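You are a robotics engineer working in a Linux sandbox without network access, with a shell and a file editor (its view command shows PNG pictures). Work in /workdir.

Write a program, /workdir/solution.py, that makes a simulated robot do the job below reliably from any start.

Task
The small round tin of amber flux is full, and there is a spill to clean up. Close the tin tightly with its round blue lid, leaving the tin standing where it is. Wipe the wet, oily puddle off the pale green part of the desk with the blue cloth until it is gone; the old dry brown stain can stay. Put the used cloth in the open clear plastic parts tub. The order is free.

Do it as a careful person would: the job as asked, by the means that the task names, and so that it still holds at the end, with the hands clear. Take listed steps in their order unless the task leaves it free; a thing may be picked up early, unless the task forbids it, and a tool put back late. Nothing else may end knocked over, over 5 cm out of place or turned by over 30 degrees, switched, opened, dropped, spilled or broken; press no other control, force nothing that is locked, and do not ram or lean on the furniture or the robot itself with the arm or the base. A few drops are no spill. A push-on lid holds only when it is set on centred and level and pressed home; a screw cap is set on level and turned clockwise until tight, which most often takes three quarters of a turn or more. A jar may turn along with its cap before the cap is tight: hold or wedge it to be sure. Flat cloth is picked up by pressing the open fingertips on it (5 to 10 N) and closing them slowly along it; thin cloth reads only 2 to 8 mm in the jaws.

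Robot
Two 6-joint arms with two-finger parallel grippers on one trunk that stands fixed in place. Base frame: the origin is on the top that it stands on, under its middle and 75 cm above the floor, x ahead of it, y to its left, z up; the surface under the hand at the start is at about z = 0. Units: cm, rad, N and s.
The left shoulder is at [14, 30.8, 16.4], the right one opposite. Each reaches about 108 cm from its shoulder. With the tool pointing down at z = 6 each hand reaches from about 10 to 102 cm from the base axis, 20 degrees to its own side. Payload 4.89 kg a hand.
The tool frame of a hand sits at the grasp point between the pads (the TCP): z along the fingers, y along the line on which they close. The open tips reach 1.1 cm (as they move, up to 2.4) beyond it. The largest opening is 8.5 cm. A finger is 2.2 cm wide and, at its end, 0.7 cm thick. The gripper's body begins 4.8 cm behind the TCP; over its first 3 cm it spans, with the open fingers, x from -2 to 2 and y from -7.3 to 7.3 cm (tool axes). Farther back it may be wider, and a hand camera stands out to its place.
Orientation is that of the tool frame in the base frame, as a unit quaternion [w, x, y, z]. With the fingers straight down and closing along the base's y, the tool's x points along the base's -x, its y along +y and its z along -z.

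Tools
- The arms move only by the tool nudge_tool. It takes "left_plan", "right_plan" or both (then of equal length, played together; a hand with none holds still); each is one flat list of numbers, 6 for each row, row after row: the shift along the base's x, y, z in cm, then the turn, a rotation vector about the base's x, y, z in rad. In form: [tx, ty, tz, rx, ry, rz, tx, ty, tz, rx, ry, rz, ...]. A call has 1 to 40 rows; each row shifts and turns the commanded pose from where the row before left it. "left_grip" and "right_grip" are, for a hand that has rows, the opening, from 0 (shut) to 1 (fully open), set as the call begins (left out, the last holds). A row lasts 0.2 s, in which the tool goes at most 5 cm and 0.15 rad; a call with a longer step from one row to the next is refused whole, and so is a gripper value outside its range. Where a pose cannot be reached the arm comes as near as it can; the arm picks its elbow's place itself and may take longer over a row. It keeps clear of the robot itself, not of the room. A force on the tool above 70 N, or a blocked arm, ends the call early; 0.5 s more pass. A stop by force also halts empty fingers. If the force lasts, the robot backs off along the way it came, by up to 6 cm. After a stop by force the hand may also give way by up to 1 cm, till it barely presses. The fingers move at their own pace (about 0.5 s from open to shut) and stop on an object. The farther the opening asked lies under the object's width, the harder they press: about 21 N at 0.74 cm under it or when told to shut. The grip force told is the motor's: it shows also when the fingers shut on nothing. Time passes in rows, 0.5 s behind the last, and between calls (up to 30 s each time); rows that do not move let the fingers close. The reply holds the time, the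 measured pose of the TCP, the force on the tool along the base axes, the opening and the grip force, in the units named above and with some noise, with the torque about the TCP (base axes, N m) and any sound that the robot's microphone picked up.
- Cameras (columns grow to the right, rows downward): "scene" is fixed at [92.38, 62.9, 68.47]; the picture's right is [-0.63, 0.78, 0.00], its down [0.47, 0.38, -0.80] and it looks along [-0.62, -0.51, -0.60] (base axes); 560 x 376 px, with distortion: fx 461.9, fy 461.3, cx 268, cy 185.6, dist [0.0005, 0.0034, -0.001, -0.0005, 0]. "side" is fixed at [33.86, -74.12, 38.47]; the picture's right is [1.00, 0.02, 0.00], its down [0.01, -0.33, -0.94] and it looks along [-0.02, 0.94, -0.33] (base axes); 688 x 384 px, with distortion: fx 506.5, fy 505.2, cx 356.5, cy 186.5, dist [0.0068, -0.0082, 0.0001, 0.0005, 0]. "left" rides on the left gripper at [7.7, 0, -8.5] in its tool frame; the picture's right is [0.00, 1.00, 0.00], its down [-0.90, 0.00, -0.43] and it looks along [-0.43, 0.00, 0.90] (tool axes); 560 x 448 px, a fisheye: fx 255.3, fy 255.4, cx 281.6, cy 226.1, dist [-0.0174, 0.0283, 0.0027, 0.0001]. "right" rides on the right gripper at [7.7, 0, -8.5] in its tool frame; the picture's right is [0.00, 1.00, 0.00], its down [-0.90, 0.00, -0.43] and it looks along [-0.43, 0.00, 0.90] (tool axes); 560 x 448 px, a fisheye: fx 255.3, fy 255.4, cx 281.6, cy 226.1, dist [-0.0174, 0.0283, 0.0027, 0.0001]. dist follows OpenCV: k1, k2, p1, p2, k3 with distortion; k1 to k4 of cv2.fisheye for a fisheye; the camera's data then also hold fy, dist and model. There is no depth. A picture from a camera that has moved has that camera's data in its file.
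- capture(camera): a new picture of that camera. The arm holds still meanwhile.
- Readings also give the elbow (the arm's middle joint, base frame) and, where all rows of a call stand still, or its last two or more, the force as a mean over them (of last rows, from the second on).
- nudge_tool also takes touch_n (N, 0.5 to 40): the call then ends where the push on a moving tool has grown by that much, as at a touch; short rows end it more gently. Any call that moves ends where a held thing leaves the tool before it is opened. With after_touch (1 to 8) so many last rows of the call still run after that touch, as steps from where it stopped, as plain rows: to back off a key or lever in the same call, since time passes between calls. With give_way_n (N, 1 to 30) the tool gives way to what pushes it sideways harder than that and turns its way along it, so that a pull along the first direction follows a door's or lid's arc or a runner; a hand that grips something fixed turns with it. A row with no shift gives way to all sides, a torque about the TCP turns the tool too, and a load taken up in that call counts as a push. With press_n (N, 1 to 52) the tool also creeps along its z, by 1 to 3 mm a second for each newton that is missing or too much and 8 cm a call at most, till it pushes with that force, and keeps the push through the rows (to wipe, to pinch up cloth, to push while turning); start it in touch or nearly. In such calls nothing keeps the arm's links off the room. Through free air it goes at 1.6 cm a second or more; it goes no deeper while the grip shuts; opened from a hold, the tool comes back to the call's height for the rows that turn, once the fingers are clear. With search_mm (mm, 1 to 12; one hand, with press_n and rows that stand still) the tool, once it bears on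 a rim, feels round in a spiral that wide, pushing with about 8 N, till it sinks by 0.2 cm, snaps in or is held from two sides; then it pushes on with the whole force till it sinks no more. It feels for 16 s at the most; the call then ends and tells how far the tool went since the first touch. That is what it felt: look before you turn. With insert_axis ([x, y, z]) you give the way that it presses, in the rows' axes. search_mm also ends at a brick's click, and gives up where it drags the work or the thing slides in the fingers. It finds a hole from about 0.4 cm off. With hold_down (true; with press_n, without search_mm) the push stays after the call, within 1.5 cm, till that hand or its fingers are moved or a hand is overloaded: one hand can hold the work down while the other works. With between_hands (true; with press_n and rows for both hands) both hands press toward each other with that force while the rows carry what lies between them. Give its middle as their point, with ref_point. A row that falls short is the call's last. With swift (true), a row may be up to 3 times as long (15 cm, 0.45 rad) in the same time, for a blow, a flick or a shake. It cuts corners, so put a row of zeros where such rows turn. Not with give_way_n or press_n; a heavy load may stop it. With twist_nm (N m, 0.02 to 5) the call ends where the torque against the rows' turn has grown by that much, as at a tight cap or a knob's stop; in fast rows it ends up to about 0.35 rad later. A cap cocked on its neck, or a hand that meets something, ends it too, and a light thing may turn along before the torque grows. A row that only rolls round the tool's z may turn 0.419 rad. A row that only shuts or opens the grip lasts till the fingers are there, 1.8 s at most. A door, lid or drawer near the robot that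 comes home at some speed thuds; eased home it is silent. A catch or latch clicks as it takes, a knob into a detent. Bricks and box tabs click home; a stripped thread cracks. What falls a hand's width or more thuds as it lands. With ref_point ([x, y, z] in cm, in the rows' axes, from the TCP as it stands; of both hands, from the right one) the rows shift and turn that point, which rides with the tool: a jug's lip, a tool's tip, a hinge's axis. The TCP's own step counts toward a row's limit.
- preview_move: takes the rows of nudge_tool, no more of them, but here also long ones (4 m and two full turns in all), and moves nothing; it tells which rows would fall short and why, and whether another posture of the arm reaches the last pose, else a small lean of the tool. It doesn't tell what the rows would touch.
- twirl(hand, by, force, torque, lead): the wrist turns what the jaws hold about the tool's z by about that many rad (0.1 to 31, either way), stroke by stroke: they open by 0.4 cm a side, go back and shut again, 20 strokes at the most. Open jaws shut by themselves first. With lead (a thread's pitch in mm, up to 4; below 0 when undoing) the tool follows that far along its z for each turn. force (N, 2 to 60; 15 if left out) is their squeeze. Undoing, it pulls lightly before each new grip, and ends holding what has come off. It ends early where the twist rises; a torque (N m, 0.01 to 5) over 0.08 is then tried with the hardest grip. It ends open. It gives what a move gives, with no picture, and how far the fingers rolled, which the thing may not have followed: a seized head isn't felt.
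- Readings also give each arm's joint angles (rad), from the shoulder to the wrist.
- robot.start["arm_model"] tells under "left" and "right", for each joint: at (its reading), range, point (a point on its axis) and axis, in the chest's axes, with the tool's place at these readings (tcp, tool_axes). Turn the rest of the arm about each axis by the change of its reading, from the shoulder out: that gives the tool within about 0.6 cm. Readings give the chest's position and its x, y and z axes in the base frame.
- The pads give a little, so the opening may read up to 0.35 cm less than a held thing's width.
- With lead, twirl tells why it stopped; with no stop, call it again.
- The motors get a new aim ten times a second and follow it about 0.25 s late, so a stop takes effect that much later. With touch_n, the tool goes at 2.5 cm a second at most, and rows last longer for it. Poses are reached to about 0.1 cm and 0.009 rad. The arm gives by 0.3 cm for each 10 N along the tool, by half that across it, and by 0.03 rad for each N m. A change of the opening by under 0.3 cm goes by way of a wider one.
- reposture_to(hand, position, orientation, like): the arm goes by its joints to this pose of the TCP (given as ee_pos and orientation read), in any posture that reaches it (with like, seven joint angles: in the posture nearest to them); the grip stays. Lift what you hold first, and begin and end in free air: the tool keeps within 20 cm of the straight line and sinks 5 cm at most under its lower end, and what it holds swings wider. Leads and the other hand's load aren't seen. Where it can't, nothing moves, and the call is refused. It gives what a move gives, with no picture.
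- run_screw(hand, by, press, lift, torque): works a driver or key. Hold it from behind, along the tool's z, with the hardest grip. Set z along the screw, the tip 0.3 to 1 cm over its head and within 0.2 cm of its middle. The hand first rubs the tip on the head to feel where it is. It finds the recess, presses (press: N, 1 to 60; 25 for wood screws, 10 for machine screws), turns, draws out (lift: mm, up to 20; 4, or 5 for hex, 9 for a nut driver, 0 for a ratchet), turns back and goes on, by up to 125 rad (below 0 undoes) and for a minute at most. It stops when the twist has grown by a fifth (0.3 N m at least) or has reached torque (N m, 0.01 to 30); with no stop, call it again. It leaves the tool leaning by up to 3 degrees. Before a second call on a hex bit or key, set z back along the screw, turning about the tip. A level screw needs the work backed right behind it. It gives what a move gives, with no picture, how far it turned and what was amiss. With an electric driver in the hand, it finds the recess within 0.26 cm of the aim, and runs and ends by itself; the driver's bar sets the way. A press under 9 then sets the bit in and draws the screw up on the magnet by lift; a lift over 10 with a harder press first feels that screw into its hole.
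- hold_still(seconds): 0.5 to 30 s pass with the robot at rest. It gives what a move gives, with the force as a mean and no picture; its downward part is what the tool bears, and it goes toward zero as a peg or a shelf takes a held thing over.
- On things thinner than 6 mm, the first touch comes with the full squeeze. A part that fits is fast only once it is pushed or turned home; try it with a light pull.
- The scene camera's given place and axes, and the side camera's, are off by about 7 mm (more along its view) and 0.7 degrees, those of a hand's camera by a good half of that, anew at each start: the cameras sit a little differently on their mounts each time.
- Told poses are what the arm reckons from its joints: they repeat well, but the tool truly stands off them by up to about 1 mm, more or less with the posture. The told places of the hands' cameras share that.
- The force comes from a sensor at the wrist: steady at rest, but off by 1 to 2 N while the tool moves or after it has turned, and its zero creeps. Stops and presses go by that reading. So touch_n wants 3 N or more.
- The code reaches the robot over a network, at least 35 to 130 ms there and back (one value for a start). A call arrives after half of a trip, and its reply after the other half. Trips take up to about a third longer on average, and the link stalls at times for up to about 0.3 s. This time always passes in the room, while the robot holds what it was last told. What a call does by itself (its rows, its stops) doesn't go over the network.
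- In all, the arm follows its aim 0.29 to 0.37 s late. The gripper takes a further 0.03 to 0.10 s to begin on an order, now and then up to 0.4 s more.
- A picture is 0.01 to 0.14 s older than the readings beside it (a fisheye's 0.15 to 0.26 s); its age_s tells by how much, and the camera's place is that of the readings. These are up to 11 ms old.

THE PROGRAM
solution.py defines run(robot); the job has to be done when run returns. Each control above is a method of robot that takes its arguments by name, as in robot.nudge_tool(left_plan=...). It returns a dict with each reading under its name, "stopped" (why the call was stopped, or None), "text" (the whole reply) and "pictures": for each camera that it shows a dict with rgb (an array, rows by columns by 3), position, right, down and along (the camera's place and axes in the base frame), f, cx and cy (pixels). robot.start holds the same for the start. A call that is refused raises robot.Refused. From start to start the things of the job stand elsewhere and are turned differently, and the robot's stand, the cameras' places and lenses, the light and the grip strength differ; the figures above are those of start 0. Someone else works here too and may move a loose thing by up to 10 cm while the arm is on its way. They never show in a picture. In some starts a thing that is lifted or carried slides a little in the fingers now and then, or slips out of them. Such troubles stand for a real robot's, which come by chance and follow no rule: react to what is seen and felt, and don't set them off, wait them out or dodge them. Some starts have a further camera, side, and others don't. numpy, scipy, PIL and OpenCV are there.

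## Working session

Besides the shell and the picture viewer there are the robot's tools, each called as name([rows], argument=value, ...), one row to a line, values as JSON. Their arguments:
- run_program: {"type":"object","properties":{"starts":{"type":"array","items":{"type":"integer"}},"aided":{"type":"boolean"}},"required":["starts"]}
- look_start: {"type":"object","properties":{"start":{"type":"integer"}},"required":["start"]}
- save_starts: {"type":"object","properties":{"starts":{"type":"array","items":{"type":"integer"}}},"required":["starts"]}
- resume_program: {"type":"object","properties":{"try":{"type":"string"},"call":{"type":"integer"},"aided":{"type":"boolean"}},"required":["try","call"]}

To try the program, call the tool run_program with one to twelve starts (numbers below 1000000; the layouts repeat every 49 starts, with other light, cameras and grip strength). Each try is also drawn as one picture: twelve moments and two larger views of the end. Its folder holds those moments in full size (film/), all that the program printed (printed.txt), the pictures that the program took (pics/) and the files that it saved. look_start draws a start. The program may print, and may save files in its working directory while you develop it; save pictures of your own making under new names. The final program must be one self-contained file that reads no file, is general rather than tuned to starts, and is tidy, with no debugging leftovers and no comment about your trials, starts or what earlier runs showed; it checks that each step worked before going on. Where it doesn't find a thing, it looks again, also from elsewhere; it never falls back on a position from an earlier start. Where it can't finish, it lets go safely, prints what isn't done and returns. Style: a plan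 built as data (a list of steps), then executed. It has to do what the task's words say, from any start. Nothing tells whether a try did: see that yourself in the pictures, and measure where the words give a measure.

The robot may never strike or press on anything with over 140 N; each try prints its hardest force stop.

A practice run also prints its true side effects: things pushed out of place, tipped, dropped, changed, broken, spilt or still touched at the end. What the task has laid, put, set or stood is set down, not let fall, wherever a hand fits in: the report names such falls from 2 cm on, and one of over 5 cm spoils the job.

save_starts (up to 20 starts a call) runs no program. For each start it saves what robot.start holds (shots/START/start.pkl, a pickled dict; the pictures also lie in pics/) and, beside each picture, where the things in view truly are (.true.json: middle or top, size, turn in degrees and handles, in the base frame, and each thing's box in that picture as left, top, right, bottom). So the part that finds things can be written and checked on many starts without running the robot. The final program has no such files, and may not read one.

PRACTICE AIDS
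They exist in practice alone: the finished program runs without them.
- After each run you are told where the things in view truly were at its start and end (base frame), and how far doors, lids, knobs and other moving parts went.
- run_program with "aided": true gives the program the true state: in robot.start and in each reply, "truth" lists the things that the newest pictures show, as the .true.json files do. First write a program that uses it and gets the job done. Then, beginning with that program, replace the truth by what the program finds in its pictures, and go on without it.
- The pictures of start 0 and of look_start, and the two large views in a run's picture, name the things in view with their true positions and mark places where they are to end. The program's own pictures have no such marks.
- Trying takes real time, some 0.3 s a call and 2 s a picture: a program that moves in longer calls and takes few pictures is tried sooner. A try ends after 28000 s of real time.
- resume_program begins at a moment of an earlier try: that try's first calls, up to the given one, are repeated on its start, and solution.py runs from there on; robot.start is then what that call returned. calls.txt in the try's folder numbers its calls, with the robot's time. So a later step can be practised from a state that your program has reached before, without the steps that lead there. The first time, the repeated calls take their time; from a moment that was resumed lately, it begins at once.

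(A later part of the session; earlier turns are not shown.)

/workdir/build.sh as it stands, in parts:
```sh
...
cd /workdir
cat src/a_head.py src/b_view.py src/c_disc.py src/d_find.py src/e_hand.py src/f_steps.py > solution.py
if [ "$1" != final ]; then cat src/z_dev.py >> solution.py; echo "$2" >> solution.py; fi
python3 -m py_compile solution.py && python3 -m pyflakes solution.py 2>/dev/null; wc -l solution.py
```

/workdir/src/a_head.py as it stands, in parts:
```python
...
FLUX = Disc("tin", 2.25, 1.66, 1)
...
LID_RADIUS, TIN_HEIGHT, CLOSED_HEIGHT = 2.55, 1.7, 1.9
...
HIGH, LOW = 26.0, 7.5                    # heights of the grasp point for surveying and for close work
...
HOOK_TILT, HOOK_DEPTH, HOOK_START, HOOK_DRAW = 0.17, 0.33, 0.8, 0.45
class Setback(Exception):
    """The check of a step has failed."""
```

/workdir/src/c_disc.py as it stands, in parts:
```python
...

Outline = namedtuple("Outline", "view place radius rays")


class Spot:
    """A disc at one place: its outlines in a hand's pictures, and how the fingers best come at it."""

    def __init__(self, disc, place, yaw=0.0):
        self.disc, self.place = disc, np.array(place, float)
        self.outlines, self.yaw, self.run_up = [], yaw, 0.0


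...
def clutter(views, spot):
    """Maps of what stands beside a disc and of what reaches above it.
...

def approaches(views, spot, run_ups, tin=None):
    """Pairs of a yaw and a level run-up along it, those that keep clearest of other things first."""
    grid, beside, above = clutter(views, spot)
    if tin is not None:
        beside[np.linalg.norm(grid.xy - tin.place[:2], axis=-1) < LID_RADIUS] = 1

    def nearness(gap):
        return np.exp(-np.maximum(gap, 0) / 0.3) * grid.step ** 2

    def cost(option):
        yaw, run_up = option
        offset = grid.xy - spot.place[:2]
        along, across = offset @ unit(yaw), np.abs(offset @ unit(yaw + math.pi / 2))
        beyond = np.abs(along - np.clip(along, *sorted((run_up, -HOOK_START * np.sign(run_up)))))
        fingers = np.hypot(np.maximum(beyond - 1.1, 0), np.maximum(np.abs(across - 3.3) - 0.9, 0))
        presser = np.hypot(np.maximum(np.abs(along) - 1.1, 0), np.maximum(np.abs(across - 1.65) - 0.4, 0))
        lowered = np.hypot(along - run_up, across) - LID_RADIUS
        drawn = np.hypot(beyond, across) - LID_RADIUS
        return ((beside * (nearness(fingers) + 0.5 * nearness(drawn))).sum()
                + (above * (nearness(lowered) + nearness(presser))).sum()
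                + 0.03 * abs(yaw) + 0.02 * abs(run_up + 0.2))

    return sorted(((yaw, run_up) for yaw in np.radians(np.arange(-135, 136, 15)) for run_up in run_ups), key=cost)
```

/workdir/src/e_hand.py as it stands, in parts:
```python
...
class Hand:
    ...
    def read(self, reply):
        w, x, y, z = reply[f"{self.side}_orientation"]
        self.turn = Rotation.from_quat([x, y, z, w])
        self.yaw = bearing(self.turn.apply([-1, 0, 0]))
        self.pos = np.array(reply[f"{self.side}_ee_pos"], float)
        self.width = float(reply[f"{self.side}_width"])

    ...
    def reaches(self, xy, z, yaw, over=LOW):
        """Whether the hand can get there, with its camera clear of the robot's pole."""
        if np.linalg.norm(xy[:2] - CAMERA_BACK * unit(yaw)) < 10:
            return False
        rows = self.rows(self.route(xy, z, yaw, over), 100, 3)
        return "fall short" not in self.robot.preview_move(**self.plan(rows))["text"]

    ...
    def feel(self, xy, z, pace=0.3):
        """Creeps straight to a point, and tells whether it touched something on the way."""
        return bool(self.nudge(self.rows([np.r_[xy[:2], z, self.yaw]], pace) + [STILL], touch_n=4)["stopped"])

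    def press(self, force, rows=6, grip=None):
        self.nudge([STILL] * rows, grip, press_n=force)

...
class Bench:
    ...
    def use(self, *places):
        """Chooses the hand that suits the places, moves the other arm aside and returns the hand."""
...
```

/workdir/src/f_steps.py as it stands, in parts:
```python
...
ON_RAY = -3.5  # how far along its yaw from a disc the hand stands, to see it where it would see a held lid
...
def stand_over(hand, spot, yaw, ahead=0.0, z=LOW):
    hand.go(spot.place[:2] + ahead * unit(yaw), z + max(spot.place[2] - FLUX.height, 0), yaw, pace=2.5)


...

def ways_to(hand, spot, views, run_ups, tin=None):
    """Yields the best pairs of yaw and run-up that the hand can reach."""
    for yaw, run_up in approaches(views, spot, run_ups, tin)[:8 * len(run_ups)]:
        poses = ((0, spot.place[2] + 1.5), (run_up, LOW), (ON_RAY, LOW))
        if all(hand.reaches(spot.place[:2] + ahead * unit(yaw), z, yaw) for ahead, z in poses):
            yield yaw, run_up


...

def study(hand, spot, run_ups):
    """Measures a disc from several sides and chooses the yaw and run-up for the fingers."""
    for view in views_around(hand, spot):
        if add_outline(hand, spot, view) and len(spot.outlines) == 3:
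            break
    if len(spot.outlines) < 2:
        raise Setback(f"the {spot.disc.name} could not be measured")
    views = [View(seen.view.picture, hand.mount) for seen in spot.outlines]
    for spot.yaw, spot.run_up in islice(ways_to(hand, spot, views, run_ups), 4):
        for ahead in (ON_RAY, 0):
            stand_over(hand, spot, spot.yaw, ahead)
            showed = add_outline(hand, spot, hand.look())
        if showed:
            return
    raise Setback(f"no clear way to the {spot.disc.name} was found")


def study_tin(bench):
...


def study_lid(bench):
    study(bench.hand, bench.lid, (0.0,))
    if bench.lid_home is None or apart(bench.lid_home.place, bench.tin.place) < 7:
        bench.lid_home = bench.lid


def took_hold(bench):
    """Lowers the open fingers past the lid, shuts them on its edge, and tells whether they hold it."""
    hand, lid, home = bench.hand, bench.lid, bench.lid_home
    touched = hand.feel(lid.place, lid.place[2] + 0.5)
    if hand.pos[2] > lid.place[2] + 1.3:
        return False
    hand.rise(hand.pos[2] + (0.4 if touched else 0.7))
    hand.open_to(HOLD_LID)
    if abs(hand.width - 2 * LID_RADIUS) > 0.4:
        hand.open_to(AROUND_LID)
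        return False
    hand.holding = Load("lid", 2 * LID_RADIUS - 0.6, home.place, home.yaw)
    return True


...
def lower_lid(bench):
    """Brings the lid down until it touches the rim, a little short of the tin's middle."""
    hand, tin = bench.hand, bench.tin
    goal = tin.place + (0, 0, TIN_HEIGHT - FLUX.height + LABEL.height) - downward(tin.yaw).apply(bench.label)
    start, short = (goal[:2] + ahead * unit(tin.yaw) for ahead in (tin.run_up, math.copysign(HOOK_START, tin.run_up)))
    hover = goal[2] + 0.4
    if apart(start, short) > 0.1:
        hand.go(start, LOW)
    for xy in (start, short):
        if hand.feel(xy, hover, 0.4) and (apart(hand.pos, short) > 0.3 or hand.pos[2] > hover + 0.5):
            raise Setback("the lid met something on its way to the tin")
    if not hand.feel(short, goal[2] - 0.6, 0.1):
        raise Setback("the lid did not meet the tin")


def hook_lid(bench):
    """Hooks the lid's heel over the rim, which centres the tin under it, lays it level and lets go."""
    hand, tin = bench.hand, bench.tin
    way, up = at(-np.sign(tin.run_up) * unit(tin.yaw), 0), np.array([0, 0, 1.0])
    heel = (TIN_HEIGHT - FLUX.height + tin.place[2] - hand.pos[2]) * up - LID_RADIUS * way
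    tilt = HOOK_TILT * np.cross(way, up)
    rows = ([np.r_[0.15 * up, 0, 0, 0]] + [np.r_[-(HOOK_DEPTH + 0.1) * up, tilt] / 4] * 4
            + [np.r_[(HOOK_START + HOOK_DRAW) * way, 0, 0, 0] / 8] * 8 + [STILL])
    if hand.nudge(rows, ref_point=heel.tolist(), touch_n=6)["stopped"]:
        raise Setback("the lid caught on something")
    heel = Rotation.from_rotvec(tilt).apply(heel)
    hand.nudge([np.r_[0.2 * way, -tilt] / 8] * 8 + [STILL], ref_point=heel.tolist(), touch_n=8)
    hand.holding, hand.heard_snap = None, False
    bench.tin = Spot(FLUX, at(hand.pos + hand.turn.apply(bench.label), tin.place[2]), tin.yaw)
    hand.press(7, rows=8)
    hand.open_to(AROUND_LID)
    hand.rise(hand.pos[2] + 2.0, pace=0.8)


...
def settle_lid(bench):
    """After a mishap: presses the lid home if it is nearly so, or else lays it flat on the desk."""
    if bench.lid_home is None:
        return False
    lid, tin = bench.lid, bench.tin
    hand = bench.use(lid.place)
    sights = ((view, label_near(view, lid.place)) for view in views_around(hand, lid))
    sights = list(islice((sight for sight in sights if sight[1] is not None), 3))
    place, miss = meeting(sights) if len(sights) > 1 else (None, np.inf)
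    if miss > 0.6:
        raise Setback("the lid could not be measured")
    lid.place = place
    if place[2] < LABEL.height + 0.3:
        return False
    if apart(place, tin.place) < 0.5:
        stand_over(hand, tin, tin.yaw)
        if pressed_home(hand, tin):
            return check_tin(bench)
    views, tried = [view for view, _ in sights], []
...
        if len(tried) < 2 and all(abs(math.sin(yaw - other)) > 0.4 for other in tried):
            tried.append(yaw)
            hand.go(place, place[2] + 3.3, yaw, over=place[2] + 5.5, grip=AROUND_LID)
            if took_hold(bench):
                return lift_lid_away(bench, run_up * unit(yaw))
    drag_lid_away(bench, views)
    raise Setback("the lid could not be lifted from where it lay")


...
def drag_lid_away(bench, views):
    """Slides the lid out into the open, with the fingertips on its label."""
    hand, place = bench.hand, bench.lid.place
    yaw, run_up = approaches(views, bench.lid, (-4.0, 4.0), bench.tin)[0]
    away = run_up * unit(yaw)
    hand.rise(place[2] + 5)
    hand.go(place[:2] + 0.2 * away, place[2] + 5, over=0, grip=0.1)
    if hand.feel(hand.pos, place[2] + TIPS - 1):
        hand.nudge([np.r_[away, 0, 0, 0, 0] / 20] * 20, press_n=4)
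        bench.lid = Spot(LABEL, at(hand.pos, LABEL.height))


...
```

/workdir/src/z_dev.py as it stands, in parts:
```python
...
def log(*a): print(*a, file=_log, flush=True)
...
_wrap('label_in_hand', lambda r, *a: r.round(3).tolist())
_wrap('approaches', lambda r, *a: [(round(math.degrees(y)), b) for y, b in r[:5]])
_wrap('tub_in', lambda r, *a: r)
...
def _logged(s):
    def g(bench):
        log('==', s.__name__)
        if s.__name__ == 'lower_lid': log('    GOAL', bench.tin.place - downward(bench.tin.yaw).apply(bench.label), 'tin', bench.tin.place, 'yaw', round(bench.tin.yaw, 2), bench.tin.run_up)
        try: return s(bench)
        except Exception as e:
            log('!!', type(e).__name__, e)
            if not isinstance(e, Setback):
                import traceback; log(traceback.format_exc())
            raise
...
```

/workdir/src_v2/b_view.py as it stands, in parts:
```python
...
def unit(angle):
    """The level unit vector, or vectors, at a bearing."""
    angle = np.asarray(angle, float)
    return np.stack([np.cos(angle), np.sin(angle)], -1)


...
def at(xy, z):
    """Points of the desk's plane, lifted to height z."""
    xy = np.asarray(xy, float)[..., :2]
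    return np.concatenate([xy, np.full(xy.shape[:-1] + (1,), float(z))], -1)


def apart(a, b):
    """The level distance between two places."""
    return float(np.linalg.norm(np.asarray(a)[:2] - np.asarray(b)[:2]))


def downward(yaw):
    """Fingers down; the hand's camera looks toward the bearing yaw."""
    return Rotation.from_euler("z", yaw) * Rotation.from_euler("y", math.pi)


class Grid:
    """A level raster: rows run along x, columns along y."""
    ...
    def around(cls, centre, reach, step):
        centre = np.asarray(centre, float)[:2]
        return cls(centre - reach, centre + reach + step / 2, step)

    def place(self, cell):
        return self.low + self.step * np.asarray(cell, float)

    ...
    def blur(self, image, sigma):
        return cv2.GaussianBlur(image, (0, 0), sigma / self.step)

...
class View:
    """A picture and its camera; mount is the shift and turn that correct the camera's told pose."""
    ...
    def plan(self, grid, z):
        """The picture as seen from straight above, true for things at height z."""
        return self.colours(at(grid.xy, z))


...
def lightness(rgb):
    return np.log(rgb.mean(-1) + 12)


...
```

```bash
cd /workdir; for s in 0 25 29 3; do echo "#### $s"; sed -n '/== lower_lid/,/== check_tin/p' runs/022_start$s/log.txt | cut -c1-175 | sed 's/stopped in row.*changed.*as mu/TOUCH/; s/ref_point.: \[[^]]*\]/ref/' | head -$([ $s = 0 ] && echo 50 || echo 34); done; grep -c leant runs/022*/log.txt
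```

```text
#### 0
== lower_lid
    GOAL [31.17  9.62  3.12] tin [31.15  9.63  1.67] yaw -1.57 -3.0
50 71.6 l 7  [31.12, 12.62, 7.54] F [-1.7, -1.8, -3.9] w 5.12 18.7  
      TRUE flux tin lid [31.1, 12.7, 5.8] 0
51 74.6 l 11 {'touch_n': 4} [31.19, 12.66, 4.33] F [0.4, 0.3, 0.2] w 5.12 18.5  
      TRUE flux tin lid [31.2, 12.7, 2.6] 0
52 77.0 l 8 {'touch_n': 4} [31.22, 10.45, 4.27] F [-0.3, 0.1, -0.6] w 5.12 18.2  
      TRUE flux tin lid [31.2, 10.5, 2.5] 0
53 79.5 l 13 {'touch_n': 4} [31.25, 10.43, 3.84] F [0.2, -0.2, 0.5] w 5.12 18.6 TOUCHch 
      TRUE flux tin lid [31.2, 10.5, 2.0] 2
== hook_lid
54 83.1 l 14 {'ref, 'touch_n': 6} [31.16, 9.67, 3.96] F [-1.1, 3.2, 1.5] w 5.12 18.4  
      TRUE flux tin [31.1, 9.5, 1.0] 4
      TRUE flux tin lid [31.1, 9.5, 2.2] 3
55 85.5 l 9 {'ref, 'touch_n': 8} [31.17, 9.25, 3.68] F [0.0, 2.6, 0.6] w 5.12 18.5 stopped in row 9 (
      TRUE flux tin [31.1, 9.5, 1.1] 7
      TRUE flux tin lid [31.1, 9.4, 2.0] 7
56 87.9 l 8 {'press_n': 7} [31.17, 9.37, 3.38] F [-0.8, 7.2, 8.4] w 5.12 18.6  
      TRUE flux tin [31.1, 9.6, 0.9] 0
      TRUE flux tin lid [31.1, 9.5, 1.7] 1
57 90.1 l 4 {'left_grip': 0.78} [31.15, 9.35, 3.36] F [0.0, 0.5, -0.6] w 6.65 0.1  ['heard: snap']
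      TRUE flux tin lid [31.1, 9.6, 1.7] 0
58 92.7 l 9  [31.14, 9.25, 5.12] F [-0.1, 0.5, -0.7] w 6.65 0.1  
== press_lid
59 94.6 l 4 {'left_grip': 0.3} [31.14, 9.25, 5.12] F [-0.1, 0.6, -0.5] w 2.64 0.1  
60 96.7 l 10 {'touch_n': 4} [31.15, 9.26, 4.37] F [-0.2, 0.3, 0.6] w 2.64 0.1 TOUCHch 
61 99.8 l 12 {'press_n': 28} [31.2, 9.24, 4.32] F [-3.6, 6.5, 26.6] w 2.69 4.1  
      TRUE flux tin [31.1, 9.6, 0.8] 0
62 101.6 l 10  [31.21, 9.26, 4.88] F [-0.7, -0.1, 0.5] w 2.52 0.0 stopped in row 6 (left hand): the held thing left the tool; the comman 
      TRUE flux tin [31.2, 9.6, 0.9] 0
      TRUE flux tin lid [31.2, 9.6, 1.7] 0
63 104.3 l 10  [31.2, 9.27, 7.48] F [0.1, 0.0, -0.4] w 2.52 0.0  
== check_tin
#### 25
== lower_lid
    GOAL [19.92 20.68  3.1 ] tin [19.77 20.79  1.66] yaw 1.57 -0.8
51 82.2 r 11 {'touch_n': 4} [19.9, 19.93, 4.16] F [-0.7, 0.2, 0.5] w 5.13 34.1  
      TRUE flux tin lid [19.9, 20.0, 2.4] 1
52 83.5 r 3 {'touch_n': 4} [19.98, 19.91, 4.26] F [-0.2, -0.4, -0.2] w 5.13 34.1  
      TRUE flux tin lid [20.0, 20.0, 2.5] 0
53 85.9 r 13 {'touch_n': 4} [19.9, 19.92, 3.85] F [0.5, -0.1, 0.7] w 5.13 34.8 TOUCHc 
      TRUE flux tin lid [19.9, 20.0, 2.1] 1
== hook_lid
54 89.4 r 14 {'ref, 'touch_n': 6} [19.92, 20.73, 3.93] F [0.3, -0.2, -0.3] w 5.13 34.1  
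      TRUE flux tin [20.0, 21.2, 0.9] 0
      TRUE flux tin lid [20.0, 21.1, 2.2] 10
55 92.2 r 9 {'ref, 'touch_n': 8} [19.89, 21.28, 3.8] F [-0.5, 0.7, 1.0] w 5.13 34.3 stopped in row 9
      TRUE flux tin [19.9, 21.4, 0.9] 1
      TRUE flux tin lid [19.9, 21.3, 2.1] 1
56 94.5 r 8 {'press_n': 7} [19.91, 21.31, 3.73] F [-1.2, -0.3, 6.8] w 5.13 34.2  
      TRUE flux tin [20.0, 21.4, 0.9] 1
      TRUE flux tin lid [19.9, 21.4, 2.0] 1
57 96.6 r 4 {'right_grip': 0.78} [19.91, 21.3, 3.75] F [-0.2, 0.3, 0.5] w 6.69 0.0  
      TRUE flux tin [20.0, 21.4, 0.9] 0
      TRUE flux tin lid [20.0, 21.4, 2.0] 2
58 99.1 r 9  [19.93, 21.31, 5.44] F [-0.5, 0.0, -0.3] w 6.69 0.0  
== press_lid
59 101.0 r 4 {'right_grip': 0.3} [19.91, 21.3, 5.45] F [-0.3, 0.0, 0.5] w 2.6 0.1  
60 103.2 r 12 {'touch_n': 4} [19.84, 21.32, 4.7] F [-0.1, 0.3, 0.3] w 2.6 0.1 TOUCHc 
      TRUE flux tin lid [20.0, 21.4, 1.9] 2
61 107.3 r 12 {'press_n': 28} [19.87, 21.54, 4.11] F [-2.0, 1.1, 27.1] w 2.64 4.1  ['heard: snap']
      TRUE flux tin [20.1, 21.5, 0.8] 0
      TRUE flux tin lid [20.1, 21.5, 1.5] 0
62 109.2 r 11  [19.81, 21.29, 4.68] F [0.2, 0.4, 0.4] w 2.6 0.1 stopped in row 7 (right hand): the held thing left the tool; the comma 
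      TRUE flux tin [20.1, 21.3, 0.9] 0
      TRUE flux tin lid [20.1, 21.3, 1.6] 0
63 111.9 r 10  [19.85, 21.54, 7.47] F [0.5, 0.5, -0.5] w 2.55 0.1  
== check_tin
#### 29
== lower_lid
    GOAL [14.81 26.96  3.08] tin [14.72 27.06  1.67] yaw 1.05 -0.8
53 88.0 r 11 {'touch_n': 4} [14.44, 26.21, 4.27] F [-0.2, -0.1, -0.1] w 5.08 32.9  
      TRUE flux tin lid [14.5, 26.3, 2.5] 0
54 89.4 r 3 {'touch_n': 4} [14.33, 26.26, 4.25] F [0.3, 0.2, 0.2] w 5.08 33.6  
      TRUE flux tin lid [14.4, 26.3, 2.4] 0
55 91.7 r 13 {'touch_n': 4} [14.48, 26.29, 3.86] F [-0.4, 0.0, 1.1] w 5.08 33.2 TOUCHc 
      TRUE flux tin lid [14.5, 26.4, 2.0] 0
== hook_lid
56 95.3 r 14 {'ref, 'touch_n': 6} [14.84, 27.07, 3.95] F [-0.3, -0.9, -1.1] w 5.08 33.3  
      TRUE flux tin [15.1, 27.5, 0.9] 0
      TRUE flux tin lid [15.0, 27.4, 2.2] 10
57 97.9 r 9 {'ref, 'touch_n': 8} [15.16, 27.57, 3.74] F [0.1, 0.4, 5.7] w 5.08 33.0  
      TRUE flux tin [15.2, 27.7, 0.9] 0
      TRUE flux tin lid [15.2, 27.6, 1.9] 2
58 100.2 r 8 {'press_n': 7} [15.16, 27.59, 3.5] F [0.1, 0.4, 5.6] w 5.08 33.1  
      TRUE flux tin [15.2, 27.7, 0.8] 0
      TRUE flux tin lid [15.2, 27.6, 1.7] 2
59 102.4 r 4 {'right_grip': 0.78} [15.16, 27.58, 3.5] F [0.7, 0.8, 1.0] w 6.67 0.1  
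      TRUE flux tin [15.2, 27.6, 0.9] 0
      TRUE flux tin lid [15.2, 27.6, 1.7] 1
60 105.0 r 9  [15.16, 27.57, 5.29] F [0.3, 0.9, 0.5] w 6.67 0.1  
== press_lid
61 107.0 r 4 {'right_grip': 0.3} [15.16, 27.55, 5.28] F [0.5, 0.9, 0.6] w 2.52 0.1  
62 109.5 r 11 {'touch_n': 4} [15.07, 27.64, 4.37] F [-0.1, 0.0, 1.4] w 2.56 0.1 TOUCHc 
      TRUE flux tin lid [15.2, 27.6, 1.7] 0
63 112.6 r 12 {'press_n': 28} [15.08, 27.76, 4.16] F [-1.3, -4.8, 27.8] w 2.64 3.7  ['heard: snap']
      TRUE flux tin [15.2, 27.8, 0.8] 0
      TRUE flux tin lid [15.2, 27.8, 1.5] 0
64 115.6 r 11  [15.09, 27.62, 6.19] F [0.5, -0.2, 0.0] w 2.52 0.0  
      TRUE flux tin [15.2, 27.7, 0.9] 0
      TRUE flux tin lid [15.2, 27.7, 1.6] 0
65 118.0 r 8  [15.06, 27.74, 7.46] F [0.0, -0.1, 0.1] w 2.52 0.0  
== check_tin
#### 3
== lower_lid
    GOAL [56.05 12.61  3.2 ] tin [56.08 12.73  1.67] yaw 0.0 -3.0
50 63.0 l 7  [53.06, 12.65, 7.49] F [0.3, 0.4, -0.2] w 5.12 24.9  
      TRUE flux tin lid [53.1, 12.7, 5.6] 1
51 65.7 l 10 {'touch_n': 4} [53.08, 12.62, 4.41] F [-0.4, -0.1, 0.2] w 5.12 25.4  
      TRUE flux tin lid [53.1, 12.6, 2.6] 1
52 68.0 l 8 {'touch_n': 4} [55.2, 12.66, 4.29] F [0.0, 0.1, -0.3] w 5.12 25.1  
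      TRUE flux tin lid [55.3, 12.7, 2.4] 0
53 70.5 l 12 {'touch_n': 4} [55.32, 12.65, 3.91] F [0.5, -0.2, 0.4] w 5.12 25.5 TOUCHc 
      TRUE flux tin lid [55.4, 12.7, 2.1] 1
== hook_lid
54 74.0 l 14 {'ref, 'touch_n': 6} [56.13, 12.67, 3.96] F [-0.2, 0.2, -0.1] w 5.12 24.8  
      TRUE flux tin [56.6, 12.7, 0.9] 0
      TRUE flux tin lid [56.5, 12.7, 2.2] 10
55 76.6 l 9 {'ref, 'touch_n': 8} [56.72, 12.6, 3.82] F [-2.2, 0.3, 5.5] w 5.12 25.2  
      TRUE flux tin [56.8, 12.6, 0.9] 0
      TRUE flux tin lid [56.8, 12.6, 2.0] 2
56 78.9 l 8 {'press_n': 7} [56.76, 12.58, 3.64] F [-0.1, 0.7, 4.8] w 5.12 25.3  
      TRUE flux tin [56.8, 12.6, 0.8] 0
      TRUE flux tin lid [56.8, 12.6, 1.8] 4
57 81.1 l 4 {'left_grip': 0.78} [56.75, 12.58, 3.64] F [0.3, -0.3, -0.2] w 6.6 0.2  
      TRUE flux tin [56.8, 12.6, 0.9] 0
58 83.6 l 9  [56.74, 12.57, 5.43] F [-0.1, 0.3, -0.1] w 6.6 0.1  
== press_lid
59 85.3 l 4 {'left_grip': 0.3} [56.74, 12.57, 5.43] F [-0.1, -0.1, -0.4] w 2.6 0.0  
60 87.8 l 11 {'touch_n': 4} [56.73, 12.69, 4.44] F [0.5, 0.1, 0.8] w 2.6 0.4 TOUCHch 
      TRUE flux tin lid [56.8, 12.6, 1.7] 0
61 90.9 l 12 {'press_n': 28} [56.88, 12.68, 4.15] F [-1.0, 0.3, 28.2] w 2.76 4.5  ['heard: snap']
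      TRUE flux tin [56.9, 12.6, 0.8] 0
      TRUE flux tin lid [56.9, 12.6, 1.5] 0
62 92.7 l 11  [56.73, 12.7, 4.73] F [0.5, 0.1, 0.2] w 2.47 0.2 stopped in row 7 (left hand): the held thing left the tool; the comman 
      TRUE flux tin [56.8, 12.6, 0.9] 0
      TRUE flux tin lid [56.8, 12.6, 1.6] 0
63 95.5 l 10  [56.84, 12.69, 7.47] F [0.0, -0.2, 0.2] w 2.47 0.0  
runs/022_start0/log.txt:0
runs/022_start25/log.txt:0
runs/022_start29/log.txt:0
runs/022_start3/log.txt:0
```

```bash
cd /workdir; python3 - <<'EOF'
def sub(path, old, new):
    s = open(path).read()
    assert s.count(old) == 1, (path, old, s.count(old))
    open(path, 'w').write(s.replace(old, new))
f, c = 'src/f_steps.py', 'src/c_disc.py'
s = open(c).read()
a = s.index('def approaches')
s = s[:a] + '''def approaches(views, spot, moves, tin=None):
    """Ways to make one of the moves, each a run-up and a draw; those clearest of other things come first."""
    grid, beside, above = clutter(views, spot)
    if tin is not None:
        beside[np.linalg.norm(grid.xy - tin.place[:2], axis=-1) < LID_RADIUS] = 1

    def nearness(gap):
        return np.exp(-np.maximum(gap, 0) / 0.3) * grid.step ** 2

    def cost(way):
        offset = grid.xy - spot.place[:2]
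        along, across = offset @ unit(way.yaw), np.abs(offset @ unit(way.yaw + math.pi / 2))
        stops = (way.run_up, HOOK_START * way.draw, -HOOK_START * way.draw)
        beyond = np.abs(along - np.clip(along, min(stops), max(stops)))
        fingers = np.hypot(np.maximum(beyond - 1.1, 0), np.maximum(np.abs(across - 3.3) - 0.9, 0))
        presser = np.hypot(np.maximum(np.abs(along) - 1.1, 0), np.maximum(np.abs(across - 1.65) - 0.4, 0))
        swept, lowered, drawn = (np.hypot(gap, across) - LID_RADIUS
                                 for gap in (beyond, along - way.run_up, along - HOOK_START * way.draw))
        return ((beside * (nearness(fingers) + 0.4 * nearness(swept) + 0.4 * nearness(drawn))).sum()
                + (above * (nearness(lowered) + nearness(presser))).sum()
                + 0.03 * abs(way.yaw) + 0.02 * abs(way.run_up))

    return sorted((Way(yaw, *move) for yaw in np.radians(np.arange(-135, 136, 15)) for move in moves), key=cost)
'''
open(c, 'w').write(s)
sub(c, '''Outline = namedtuple("Outline", "view place radius rays")
''', '''Outline = namedtuple("Outline", "view place radius rays")
# The fingers' yaw; how far along it from a disc they come down; which way along it they draw the tin.
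Way = namedtuple("Way", "yaw run_up draw", defaults=(0.0, 0.0, 0))
''')
sub(c, '''    def __init__(self, disc, place, yaw=0.0):
        self.disc, self.place = disc, np.array(place, float)
        self.outlines, self.yaw, self.run_up = [], yaw, 0.0
''', '''    def __init__(self, disc, place, way=Way()):
        self.disc, self.place, self.way, self.outlines = disc, np.array(place, float), way, []
''')
sub(f, '''def ways_to(hand, spot, views, run_ups, tin=None):
    """Yields the best pairs of yaw and run-up that the hand can reach."""
    for yaw, run_up in approaches(views, spot, run_ups, tin)[:8 * len(run_ups)]:
        poses = ((0, spot.place[2] + 1.5), (run_up, LOW), (ON_RAY, LOW))
        if all(hand.reaches(spot.place[:2] + ahead * unit(yaw), z, yaw) for ahead, z in poses):
            yield yaw, run_up
''', '''def ways_to(hand, spot, views, moves, tin=None):
    """Yields the best ways that the hand can reach."""
    for way in approaches(views, spot, moves, tin)[:8 * len(moves)]:
        poses = ((0, spot.place[2] + 1.5), (way.run_up, LOW), (ON_RAY, LOW))
        if all(hand.reaches(spot.place[:2] + ahead * unit(way.yaw), z, way.yaw) for ahead, z in poses):
            yield way
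''')
sub(f, '''def study(hand, spot, run_ups):
    """Measures a disc from several sides and chooses the yaw and run-up for the fingers."""''', '''def study(hand, spot, moves):
    """Measures a disc from several sides and chooses the way for the fingers."""''')
sub(f, '''    for spot.yaw, spot.run_up in islice(ways_to(hand, spot, views, run_ups), 4):
        for ahead in (ON_RAY, 0):
            stand_over(hand, spot, spot.yaw, ahead)''', '''    for spot.way in islice(ways_to(hand, spot, views, moves), 4):
        for ahead in (ON_RAY, 0):
            stand_over(hand, spot, spot.way.yaw, ahead)''')
sub(f, '''    study(bench.use(bench.tin.place, bench.lid.place), bench.tin, (-HOOK_START, HOOK_START, -3.0, 3.0))''',
 '''    moves = [(run_up * draw, draw) for draw in (1, -1) for run_up in (-HOOK_START, 3.0)]
    study(bench.use(bench.tin.place, bench.lid.place), bench.tin, moves)''')
sub(f, 'study(bench.hand, bench.lid, (0.0,))', 'study(bench.hand, bench.lid, [(0.0, 0)])')
sub(f, '''    start, short = (goal[:2] + ahead * unit(tin.yaw) for ahead in (tin.run_up, math.copysign(HOOK_START, tin.run_up)))
''', '''    start, short = (goal[:2] + ahead * unit(tin.way.yaw) for ahead in (tin.way.run_up, -HOOK_START * tin.way.draw))
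''')
sub(f, '''    for xy in (start, short):
        if hand.feel(xy, hover, 0.4) and (apart(hand.pos, short) > 0.3 or hand.pos[2] > hover + 0.5):
            raise Setback("the lid met something on its way to the tin")
''', '''    if hand.feel(start, hover, 0.4) or hand.feel(short, hover):
        raise Setback("the lid met something on its way to the tin")
''')
sub(f, 'hover = goal[2] + 0.4\n', 'hover = goal[2] + 0.45\n')
sub(f, '''    way, up = at(-np.sign(tin.run_up) * unit(tin.yaw), 0), np.array([0, 0, 1.0])
    heel = (TIN_HEIGHT - FLUX.height + tin.place[2] - hand.pos[2]) * up - LID_RADIUS * way
    tilt = HOOK_TILT * np.cross(way, up)
''', '''    draw, up = at(tin.way.draw * unit(tin.way.yaw), 0), np.array([0, 0, 1.0])
    heel = (TIN_HEIGHT - FLUX.height + tin.place[2] - hand.pos[2]) * up - LID_RADIUS * draw
    tilt = HOOK_TILT * np.cross(draw, up)
''')
sub(f, '(HOOK_START + HOOK_DRAW) * way,', '(HOOK_START + HOOK_DRAW) * draw,')
sub(f, '0.2 * way, -tilt', '0.2 * draw, -tilt')
sub(f, 'tin.place[2]), tin.yaw)\n    hand.press(7, rows=8)', 'tin.place[2]), tin.way)\n    hand.press(5, rows=6)')
sub(f, '''    for yaw, run_up in ways_to(hand, lid, views, (-3.0, 3.0), tin):''', '''    for yaw, run_up, _ in ways_to(hand, lid, views, [(-3.0, 0), (3.0, 0)], tin):''')
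sub(f, '''    yaw, run_up = approaches(views, bench.lid, (-4.0, 4.0), bench.tin)[0]''', '''    yaw, run_up, _ = approaches(views, bench.lid, [(-4.0, 0), (4.0, 0)], bench.tin)[0]''')
s = open(f).read()
s = s.replace('tin.yaw', 'tin.way.yaw').replace('lid.yaw', 'lid.way.yaw').replace('home.yaw', 'home.way.yaw')
open(f, 'w').write(s)
sub('src/z_dev.py', '[(round(math.degrees(y)), b) for y, b in r[:5]]', '[(round(math.degrees(y)), b, d) for y, b, d in r[:5]]')
sub('src/z_dev.py', "downward(bench.tin.yaw).apply(bench.label), 'tin', bench.tin.place, 'yaw', round(bench.tin.yaw, 2), bench.tin.run_up", "downward(bench.tin.way.yaw).apply(bench.label), 'tin', bench.tin.place, bench.tin.way")
EOF
./build.sh dev ""; sed -n '/== find_puddle/,$p' runs/016_start21/log.txt | cut -c1-190 | sed 's/stopped in row.*changed.*as mu/TOUCH/' | grep -v "TRUE flux"; ls runs/016_start21/pics/*.png | tail -6
```

```text
1128 solution.py
== find_puddle
    puddles_in [(array([44.61, 21.34]), 20.12)]
    puddles_in [(array([44.01, 20.44]), 19.76)]
    puddles_in [(array([44.3 , 20.25]), 20.84)]
    puddles_in [(array([45.41, 21.16]), 18.28)]
    puddles_in [(array([44.11, 20.52]), 20.0)]
    puddles_in [(array([44.21, 20.56]), 20.04)]
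    puddles_in [(array([44.25, 20.88]), 26.52)]
    puddles_in [(array([44.28, 20.88]), 26.76)]
155 229.5 l 10  [44.28, 20.82, 15.98] F [-0.1, 0.1, 0.4] w 6.59 0.0  
156 capture left pic 36
    puddles_in [(array([44.34, 20.75]), 26.68)]
== find_cloth
    cloth_in (array([45.5 , 39.25]), 0.0, 405)
    cloth_in (array([45.75, 39.75]), 0.03, 426)
    cloth_in (array([47.75, 39.75]), 0.01, 388)
    cloth_in (array([45.5, 39.5]), 0.02, 404)
    cloth_in (array([40.25, 40.  ]), 1.54, 200)
    cloth_in (array([40.25, 40.25]), 1.53, 200)
    cloth_in (array([40.25, 40.5 ]), 1.53, 201)
    cloth_in (array([43.5 , 40.25]), 0.0, 333)
158 232.7 l 11  [48.4, 40.32, 17.98] F [0.7, 0.4, -0.1] w 6.59 0.1  
159 capture left pic 37
    cloth_in (array([45.75, 40.25]), 0.06, 420)
== pinch_cloth
160 235.3 l 9 {'left_grip': 0.8} [45.83, 40.23, 9.0] F [-0.5, -0.2, 0.1] w 6.78 0.1  
161 capture left pic 38
    cloth_in (array([44.  , 40.25]), 0.03, 332)
162 239.8 l 20 {'touch_n': 4} [45.86, 40.22, 1.99] F [0.2, 0.1, 1.9] w 6.78 0.1 TOUCHc 
      TRUE microfibre cloth [45.8, 40.2, 0.3] [[56.8, 30.2, 0.3], [56.0, 50.6, 0.3], [35.4, 49.8, 0.3], [36.2, 29.4, 0.4]] 0.4
163 241.3 l 4 {'press_n': 7} [45.86, 40.23, 1.92] F [-1.1, 0.2, 6.3] w 6.85 1.4  
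164 242.9 l 3 {'press_n': 7, 'left_grip': 0.6} [45.94, 40.28, 2.34] F [1.1, -0.7, 8.4] w 4.99 2.4  
      TRUE microfibre cloth [45.8, 40.2, 0.3] [[56.3, 30.2, 0.3], [55.6, 50.5, 0.3], [35.9, 49.8, 0.3], [36.9, 29.5, 0.4]] 1.1
165 244.4 l 3 {'press_n': 7, 'left_grip': 0.4} [45.93, 40.23, 2.55] F [0.8, -1.1, 7.6] w 3.36 1.3  
      TRUE microfibre cloth [45.9, 40.1, 0.5] [[55.8, 30.4, 0.3], [55.3, 50.0, 0.3], [36.5, 49.6, 0.3], [37.5, 29.7, 0.4]] 2.1
166 246.1 l 3 {'press_n': 7, 'left_grip': 0.2} [45.91, 40.27, 2.67] F [1.6, -0.9, 6.1] w 1.54 0.6  
      TRUE microfibre cloth [45.9, 40.2, 0.7] [[55.0, 30.7, 0.4], [54.6, 49.7, 0.3], [37.4, 49.6, 0.3], [38.2, 30.0, 0.4]] 2.9
167 252.1 l 3 {'press_n': 7, 'left_grip': 0.0} [45.9, 40.26, 2.67] F [-0.4, -0.4, 6.6] w 0.77 10.2  
      TRUE microfibre cloth [45.9, 40.2, 0.7] [[54.4, 30.9, 0.4], [54.3, 49.7, 0.3], [37.9, 49.5, 0.3], [38.5, 30.0, 0.4]] 3.2
168 255.8 l 15  [45.79, 40.21, 18.71] F [0.0, 0.1, 0.3] w 0.77 9.8  
      TRUE microfibre cloth [46.2, 39.6, 12.7] [[52.6, 35.2, 7.8], [52.2, 43.0, 6.5], [39.7, 40.8, 6.3], [44.6, 33.6, 7.2]] 18.3
== wipe
169 260.6 l 21  [44.33, 20.72, 6.01] F [1.9, -0.8, -1.4] w 0.77 9.7  
      TRUE microfibre cloth [43.9, 20.8, 2.1] [[50.1, 25.1, 0.6], [42.4, 28.3, 0.7], [39.8, 15.7, 0.3], [47.3, 14.6, 0.3]] 5.6
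170 262.9 l 14 {'touch_n': 4} [44.46, 20.72, 4.17] F [0.5, 0.0, 2.4] w 0.77 9.7 TOUCHch 
      TRUE microfibre cloth [43.9, 20.8, 1.5] [[50.0, 25.2, 0.7], [42.4, 28.3, 0.7], [39.5, 15.6, 0.4], [47.3, 14.6, 0.3]] 4.2
171 271.6 l 40 {'press_n': 6} [48.03, 22.5, 3.59] F [0.4, -3.1, 5.8] w 0.77 9.8  
      TRUE microfibre cloth [47.6, 21.8, 1.2] [[55.9, 19.9, 0.4], [46.4, 30.5, 0.4], [43.6, 14.9, 0.4], [53.4, 14.8, 0.3]] 3.6
172 279.9 l 38 {'press_n': 6} [44.51, 20.66, 3.58] F [0.8, -2.3, 5.1] w 0.77 9.8  
      TRUE microfibre cloth [44.2, 20.1, 1.2] [[53.7, 19.2, 0.3], [39.8, 29.5, 0.3], [39.4, 13.5, 0.4], [49.6, 12.6, 0.3]] 3.5
173 283.4 l 14  [44.41, 20.76, 18.81] F [0.0, -0.4, -0.7] w 0.77 9.9  
      TRUE microfibre cloth [44.4, 20.7, 12.6] [[52.2, 23.7, 8.2], [40.4, 26.8, 7.2], [39.7, 19.2, 6.4], [45.8, 13.3, 7.4]] 18.4
== check_desk
174 287.5 l 16  [48.27, 40.82, 18.95] F [-1.5, 0.9, 2.1] w 0.77 10.0  
      TRUE microfibre cloth [48.3, 40.4, 12.6] [[51.2, 33.4, 8.7], [53.4, 44.7, 6.8], [45.8, 44.2, 6.3], [42.9, 36.8, 7.0]] 18.5
175 capture left pic 39
      TRUE microfibre cloth [48.3, 40.4, 12.6] [[51.2, 33.4, 8.7], [53.5, 44.6, 6.8], [45.8, 44.1, 6.2], [43.0, 36.6, 7.0]] 18.5
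    puddles_in []
== find_cloth
== pinch_cloth
== find_tub
176 292.3 l 20  [47.01, 7.98, 26.02] F [-1.3, 1.5, 2.1] w 0.77 10.2  
      TRUE microfibre cloth [47.0, 7.5, 19.7] [[49.9, 0.5, 15.8], [52.4, 11.5, 13.9], [44.4, 11.3, 13.3], [41.5, 4.0, 14.1]] 25.6
177 capture left pic 40
      TRUE microfibre cloth [47.0, 7.5, 19.7] [[50.0, 0.5, 15.8], [52.3, 11.5, 13.8], [44.3, 11.3, 13.3], [41.6, 3.8, 14.2]] 25.6
    tub_in Tub(centre=array([ 41.75, -18.75]), yaw=np.float64(0.5934119456780721), score=0.9311440630656916)
== stow_cloth
178 297.3 l 19  [41.76, -18.75, 20.05] F [-0.7, 0.6, 0.5] w 0.77 10.1  
      TRUE microfibre cloth [41.8, -19.0, 13.8] [[47.5, -22.9, 9.2], [43.9, -12.6, 8.0], [37.5, -17.0, 7.5], [38.6, -25.0, 8.2]] 19.6
179 303.4 l 27 {'touch_n': 4} [41.8, -18.75, 8.12] F [0.1, -0.4, 1.7] w 0.77 9.2  
      TRUE microfibre cloth [41.7, -18.4, 4.7] [[49.3, -20.2, 4.8], [43.7, -12.1, 2.2], [37.1, -17.0, 2.2], [39.4, -26.2, 3.1]] 7.8
      TRUE clear parts tub [41.8, -18.8, 4.1] 0
180 305.1 l 4 {'left_grip': 0.5} [41.81, -18.76, 8.01] F [0.0, 0.1, -0.6] w 4.22 0.0  
      TRUE microfibre cloth [41.6, -18.0, 4.9] [[50.0, -19.6, 4.0], [43.9, -11.8, 2.3], [37.1, -16.9, 2.2], [39.5, -26.2, 3.1]] 8.8
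181 309.3 l 18  [41.76, -18.74, 20.02] F [-0.7, 0.1, -0.7] w 4.22 0.0  
      TRUE microfibre cloth [41.7, -18.1, 4.9] [[50.0, -19.6, 4.0], [43.9, -11.8, 2.3], [37.1, -16.9, 2.2], [39.5, -26.2, 3.1]] 8.7
== check_tub
183 312.2 l 11  [46.78, -18.72, 22.04] F [-1.8, 0.7, 0.2] w 4.22 0.0  
184 capture left pic 41
    tub_in Tub(centre=array([ 41.75, -18.75]), yaw=np.float64(0.5934119456780721), score=0.9362712953148818)
    cloth_in (array([ 41.5 , -18.75]), 0.59, 94)
== clear_hands
185 315.2 l 7  [46.79, -18.71, 22.03] F [-0.5, 0.8, -0.3] w 4.22 0.1  
186 316.8 l 4 {'left_grip': 0.78} [46.79, -18.71, 22.03] F [-0.9, 1.1, -0.3] w 6.66 0.1  
187 318.9 l 7  [46.77, -18.73, 22.03] F [-1.7, 0.5, 0.6] w 6.66 0.1  
runs/016_start21/pics/185_left.png
runs/016_start21/pics/188_left.png
runs/016_start21/pics/190_left.png
runs/016_start21/pics/208_left.png
runs/016_start21/pics/210_left.png
runs/016_start21/pics/218_left.png
```

```bash
cd /workdir; ls runs/016_start21/pics/*.png | awk -F/ '{print $4}' | tr '\n' ' '; python3 - <<'EOF'
import glob, cv2, numpy as np
fs = sorted(glob.glob('/workdir/runs/016_start21/pics/*_left.png'))
sel = [fs[-6], fs[-3], fs[-2], fs[-1]]
ims = [cv2.imread(f) for f in sel]
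cv2.imwrite('/workdir/v/a.png', np.vstack([np.hstack(ims[:2]), np.hstack(ims[2:])]))
EOF
```

```text
000_left.png 000_right.png 000_scene.png 000_side.png 005_left.png 008_left.png 013_left.png 017_left.png 020_left.png 026_left.png 028_left.png 033_left.png 036_left.png 040_left.png 045_left.png 048_left.png 050_left.png 055_left.png 058_left.png 079_left.png 083_left.png 087_left.png 090_left.png 109_left.png 119_left.png 124_left.png 127_left.png 130_left.png 136_left.png 138_left.png 143_left.png 146_left.png 149_left.png 155_left.png 157_left.png 159_left.png 164_left.png 166_left.png 181_left.png 185_left.png 188_left.png 190_left.png 208_left.png 210_left.png 218_left.png 
```

View /workdir/v/a.png

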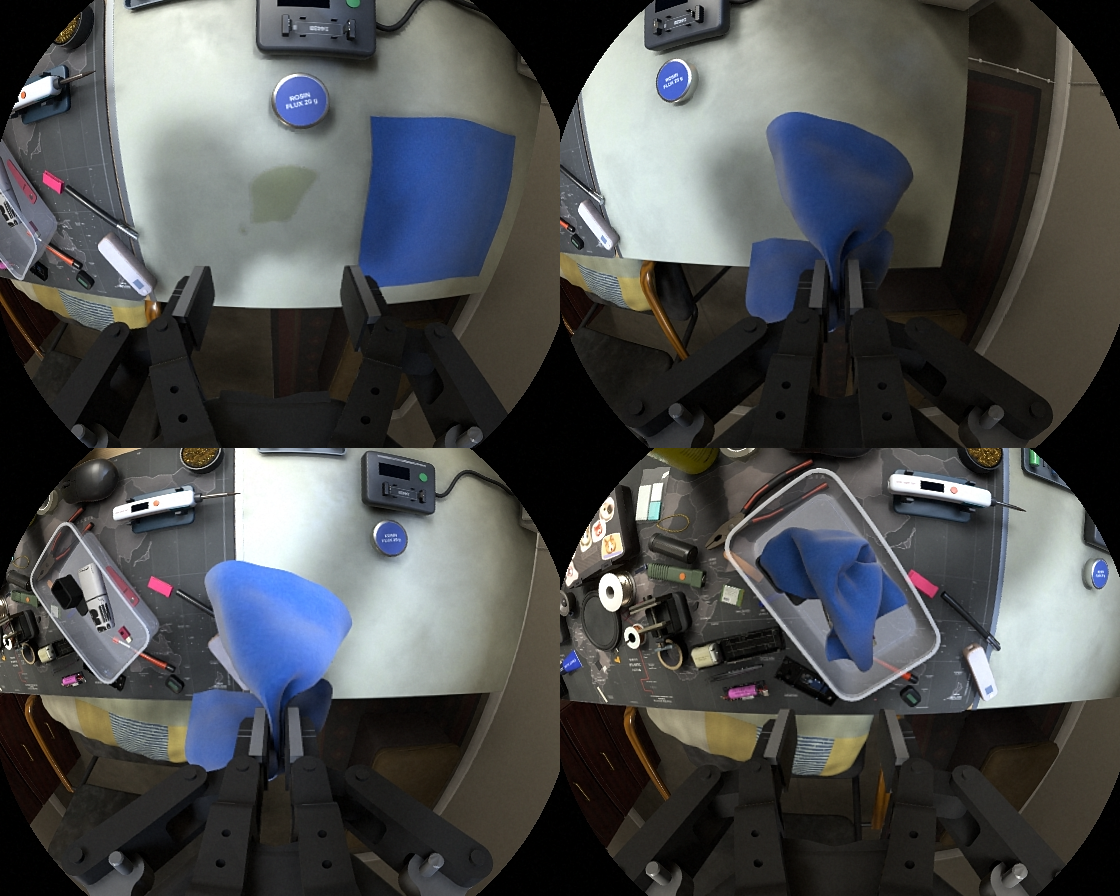

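```bash
cd /workdir; cat > t_res.py <<'EOF'
import sys, json, glob, cv2, numpy as np
src = ''.join(open('/workdir/src/' + f).read() for f in ('a_head.py', 'b_view.py', 'c_disc.py', 'd_find.py'))
exec(src)
def load(f):
    j = json.load(open(f[:-4] + '.json')); j['rgb'] = cv2.imread(f)[..., ::-1]; return View(j)
def tile(f, c):
    g = Grid.around(c, 9, 0.06); rgb, seen = load(f).plan(g, 0)
    b = g.blur(rgb, 0.1); t = np.log((b[..., 1] + 12) / (b[..., 2] + 12)); t -= np.median(t)
    l = lightness(b); l = l - g.blur(l, 1.5)
    return np.vstack([rgb[..., ::-1].astype(np.uint8), cv2.cvtColor(np.clip(100 + 900 * t, 0, 255).astype(np.uint8), cv2.COLOR_GRAY2BGR), cv2.cvtColor(np.clip(128 + 900 * l, 0, 255).astype(np.uint8), cv2.COLOR_GRAY2BGR)])
if __name__ == '__main__':
    c = tuple(map(float, sys.argv[1].split(',')))
    cv2.imwrite('/workdir/v/a.png', np.hstack([tile(f, c) for f in sys.argv[2:]]))
EOF
P=runs/016_start21/pics; python3 t_res.py 44.3,20.7 $P/185_left.png $P/181_left.png $P/208_left.png $P/210_left.png
```

```text
(no output)
```

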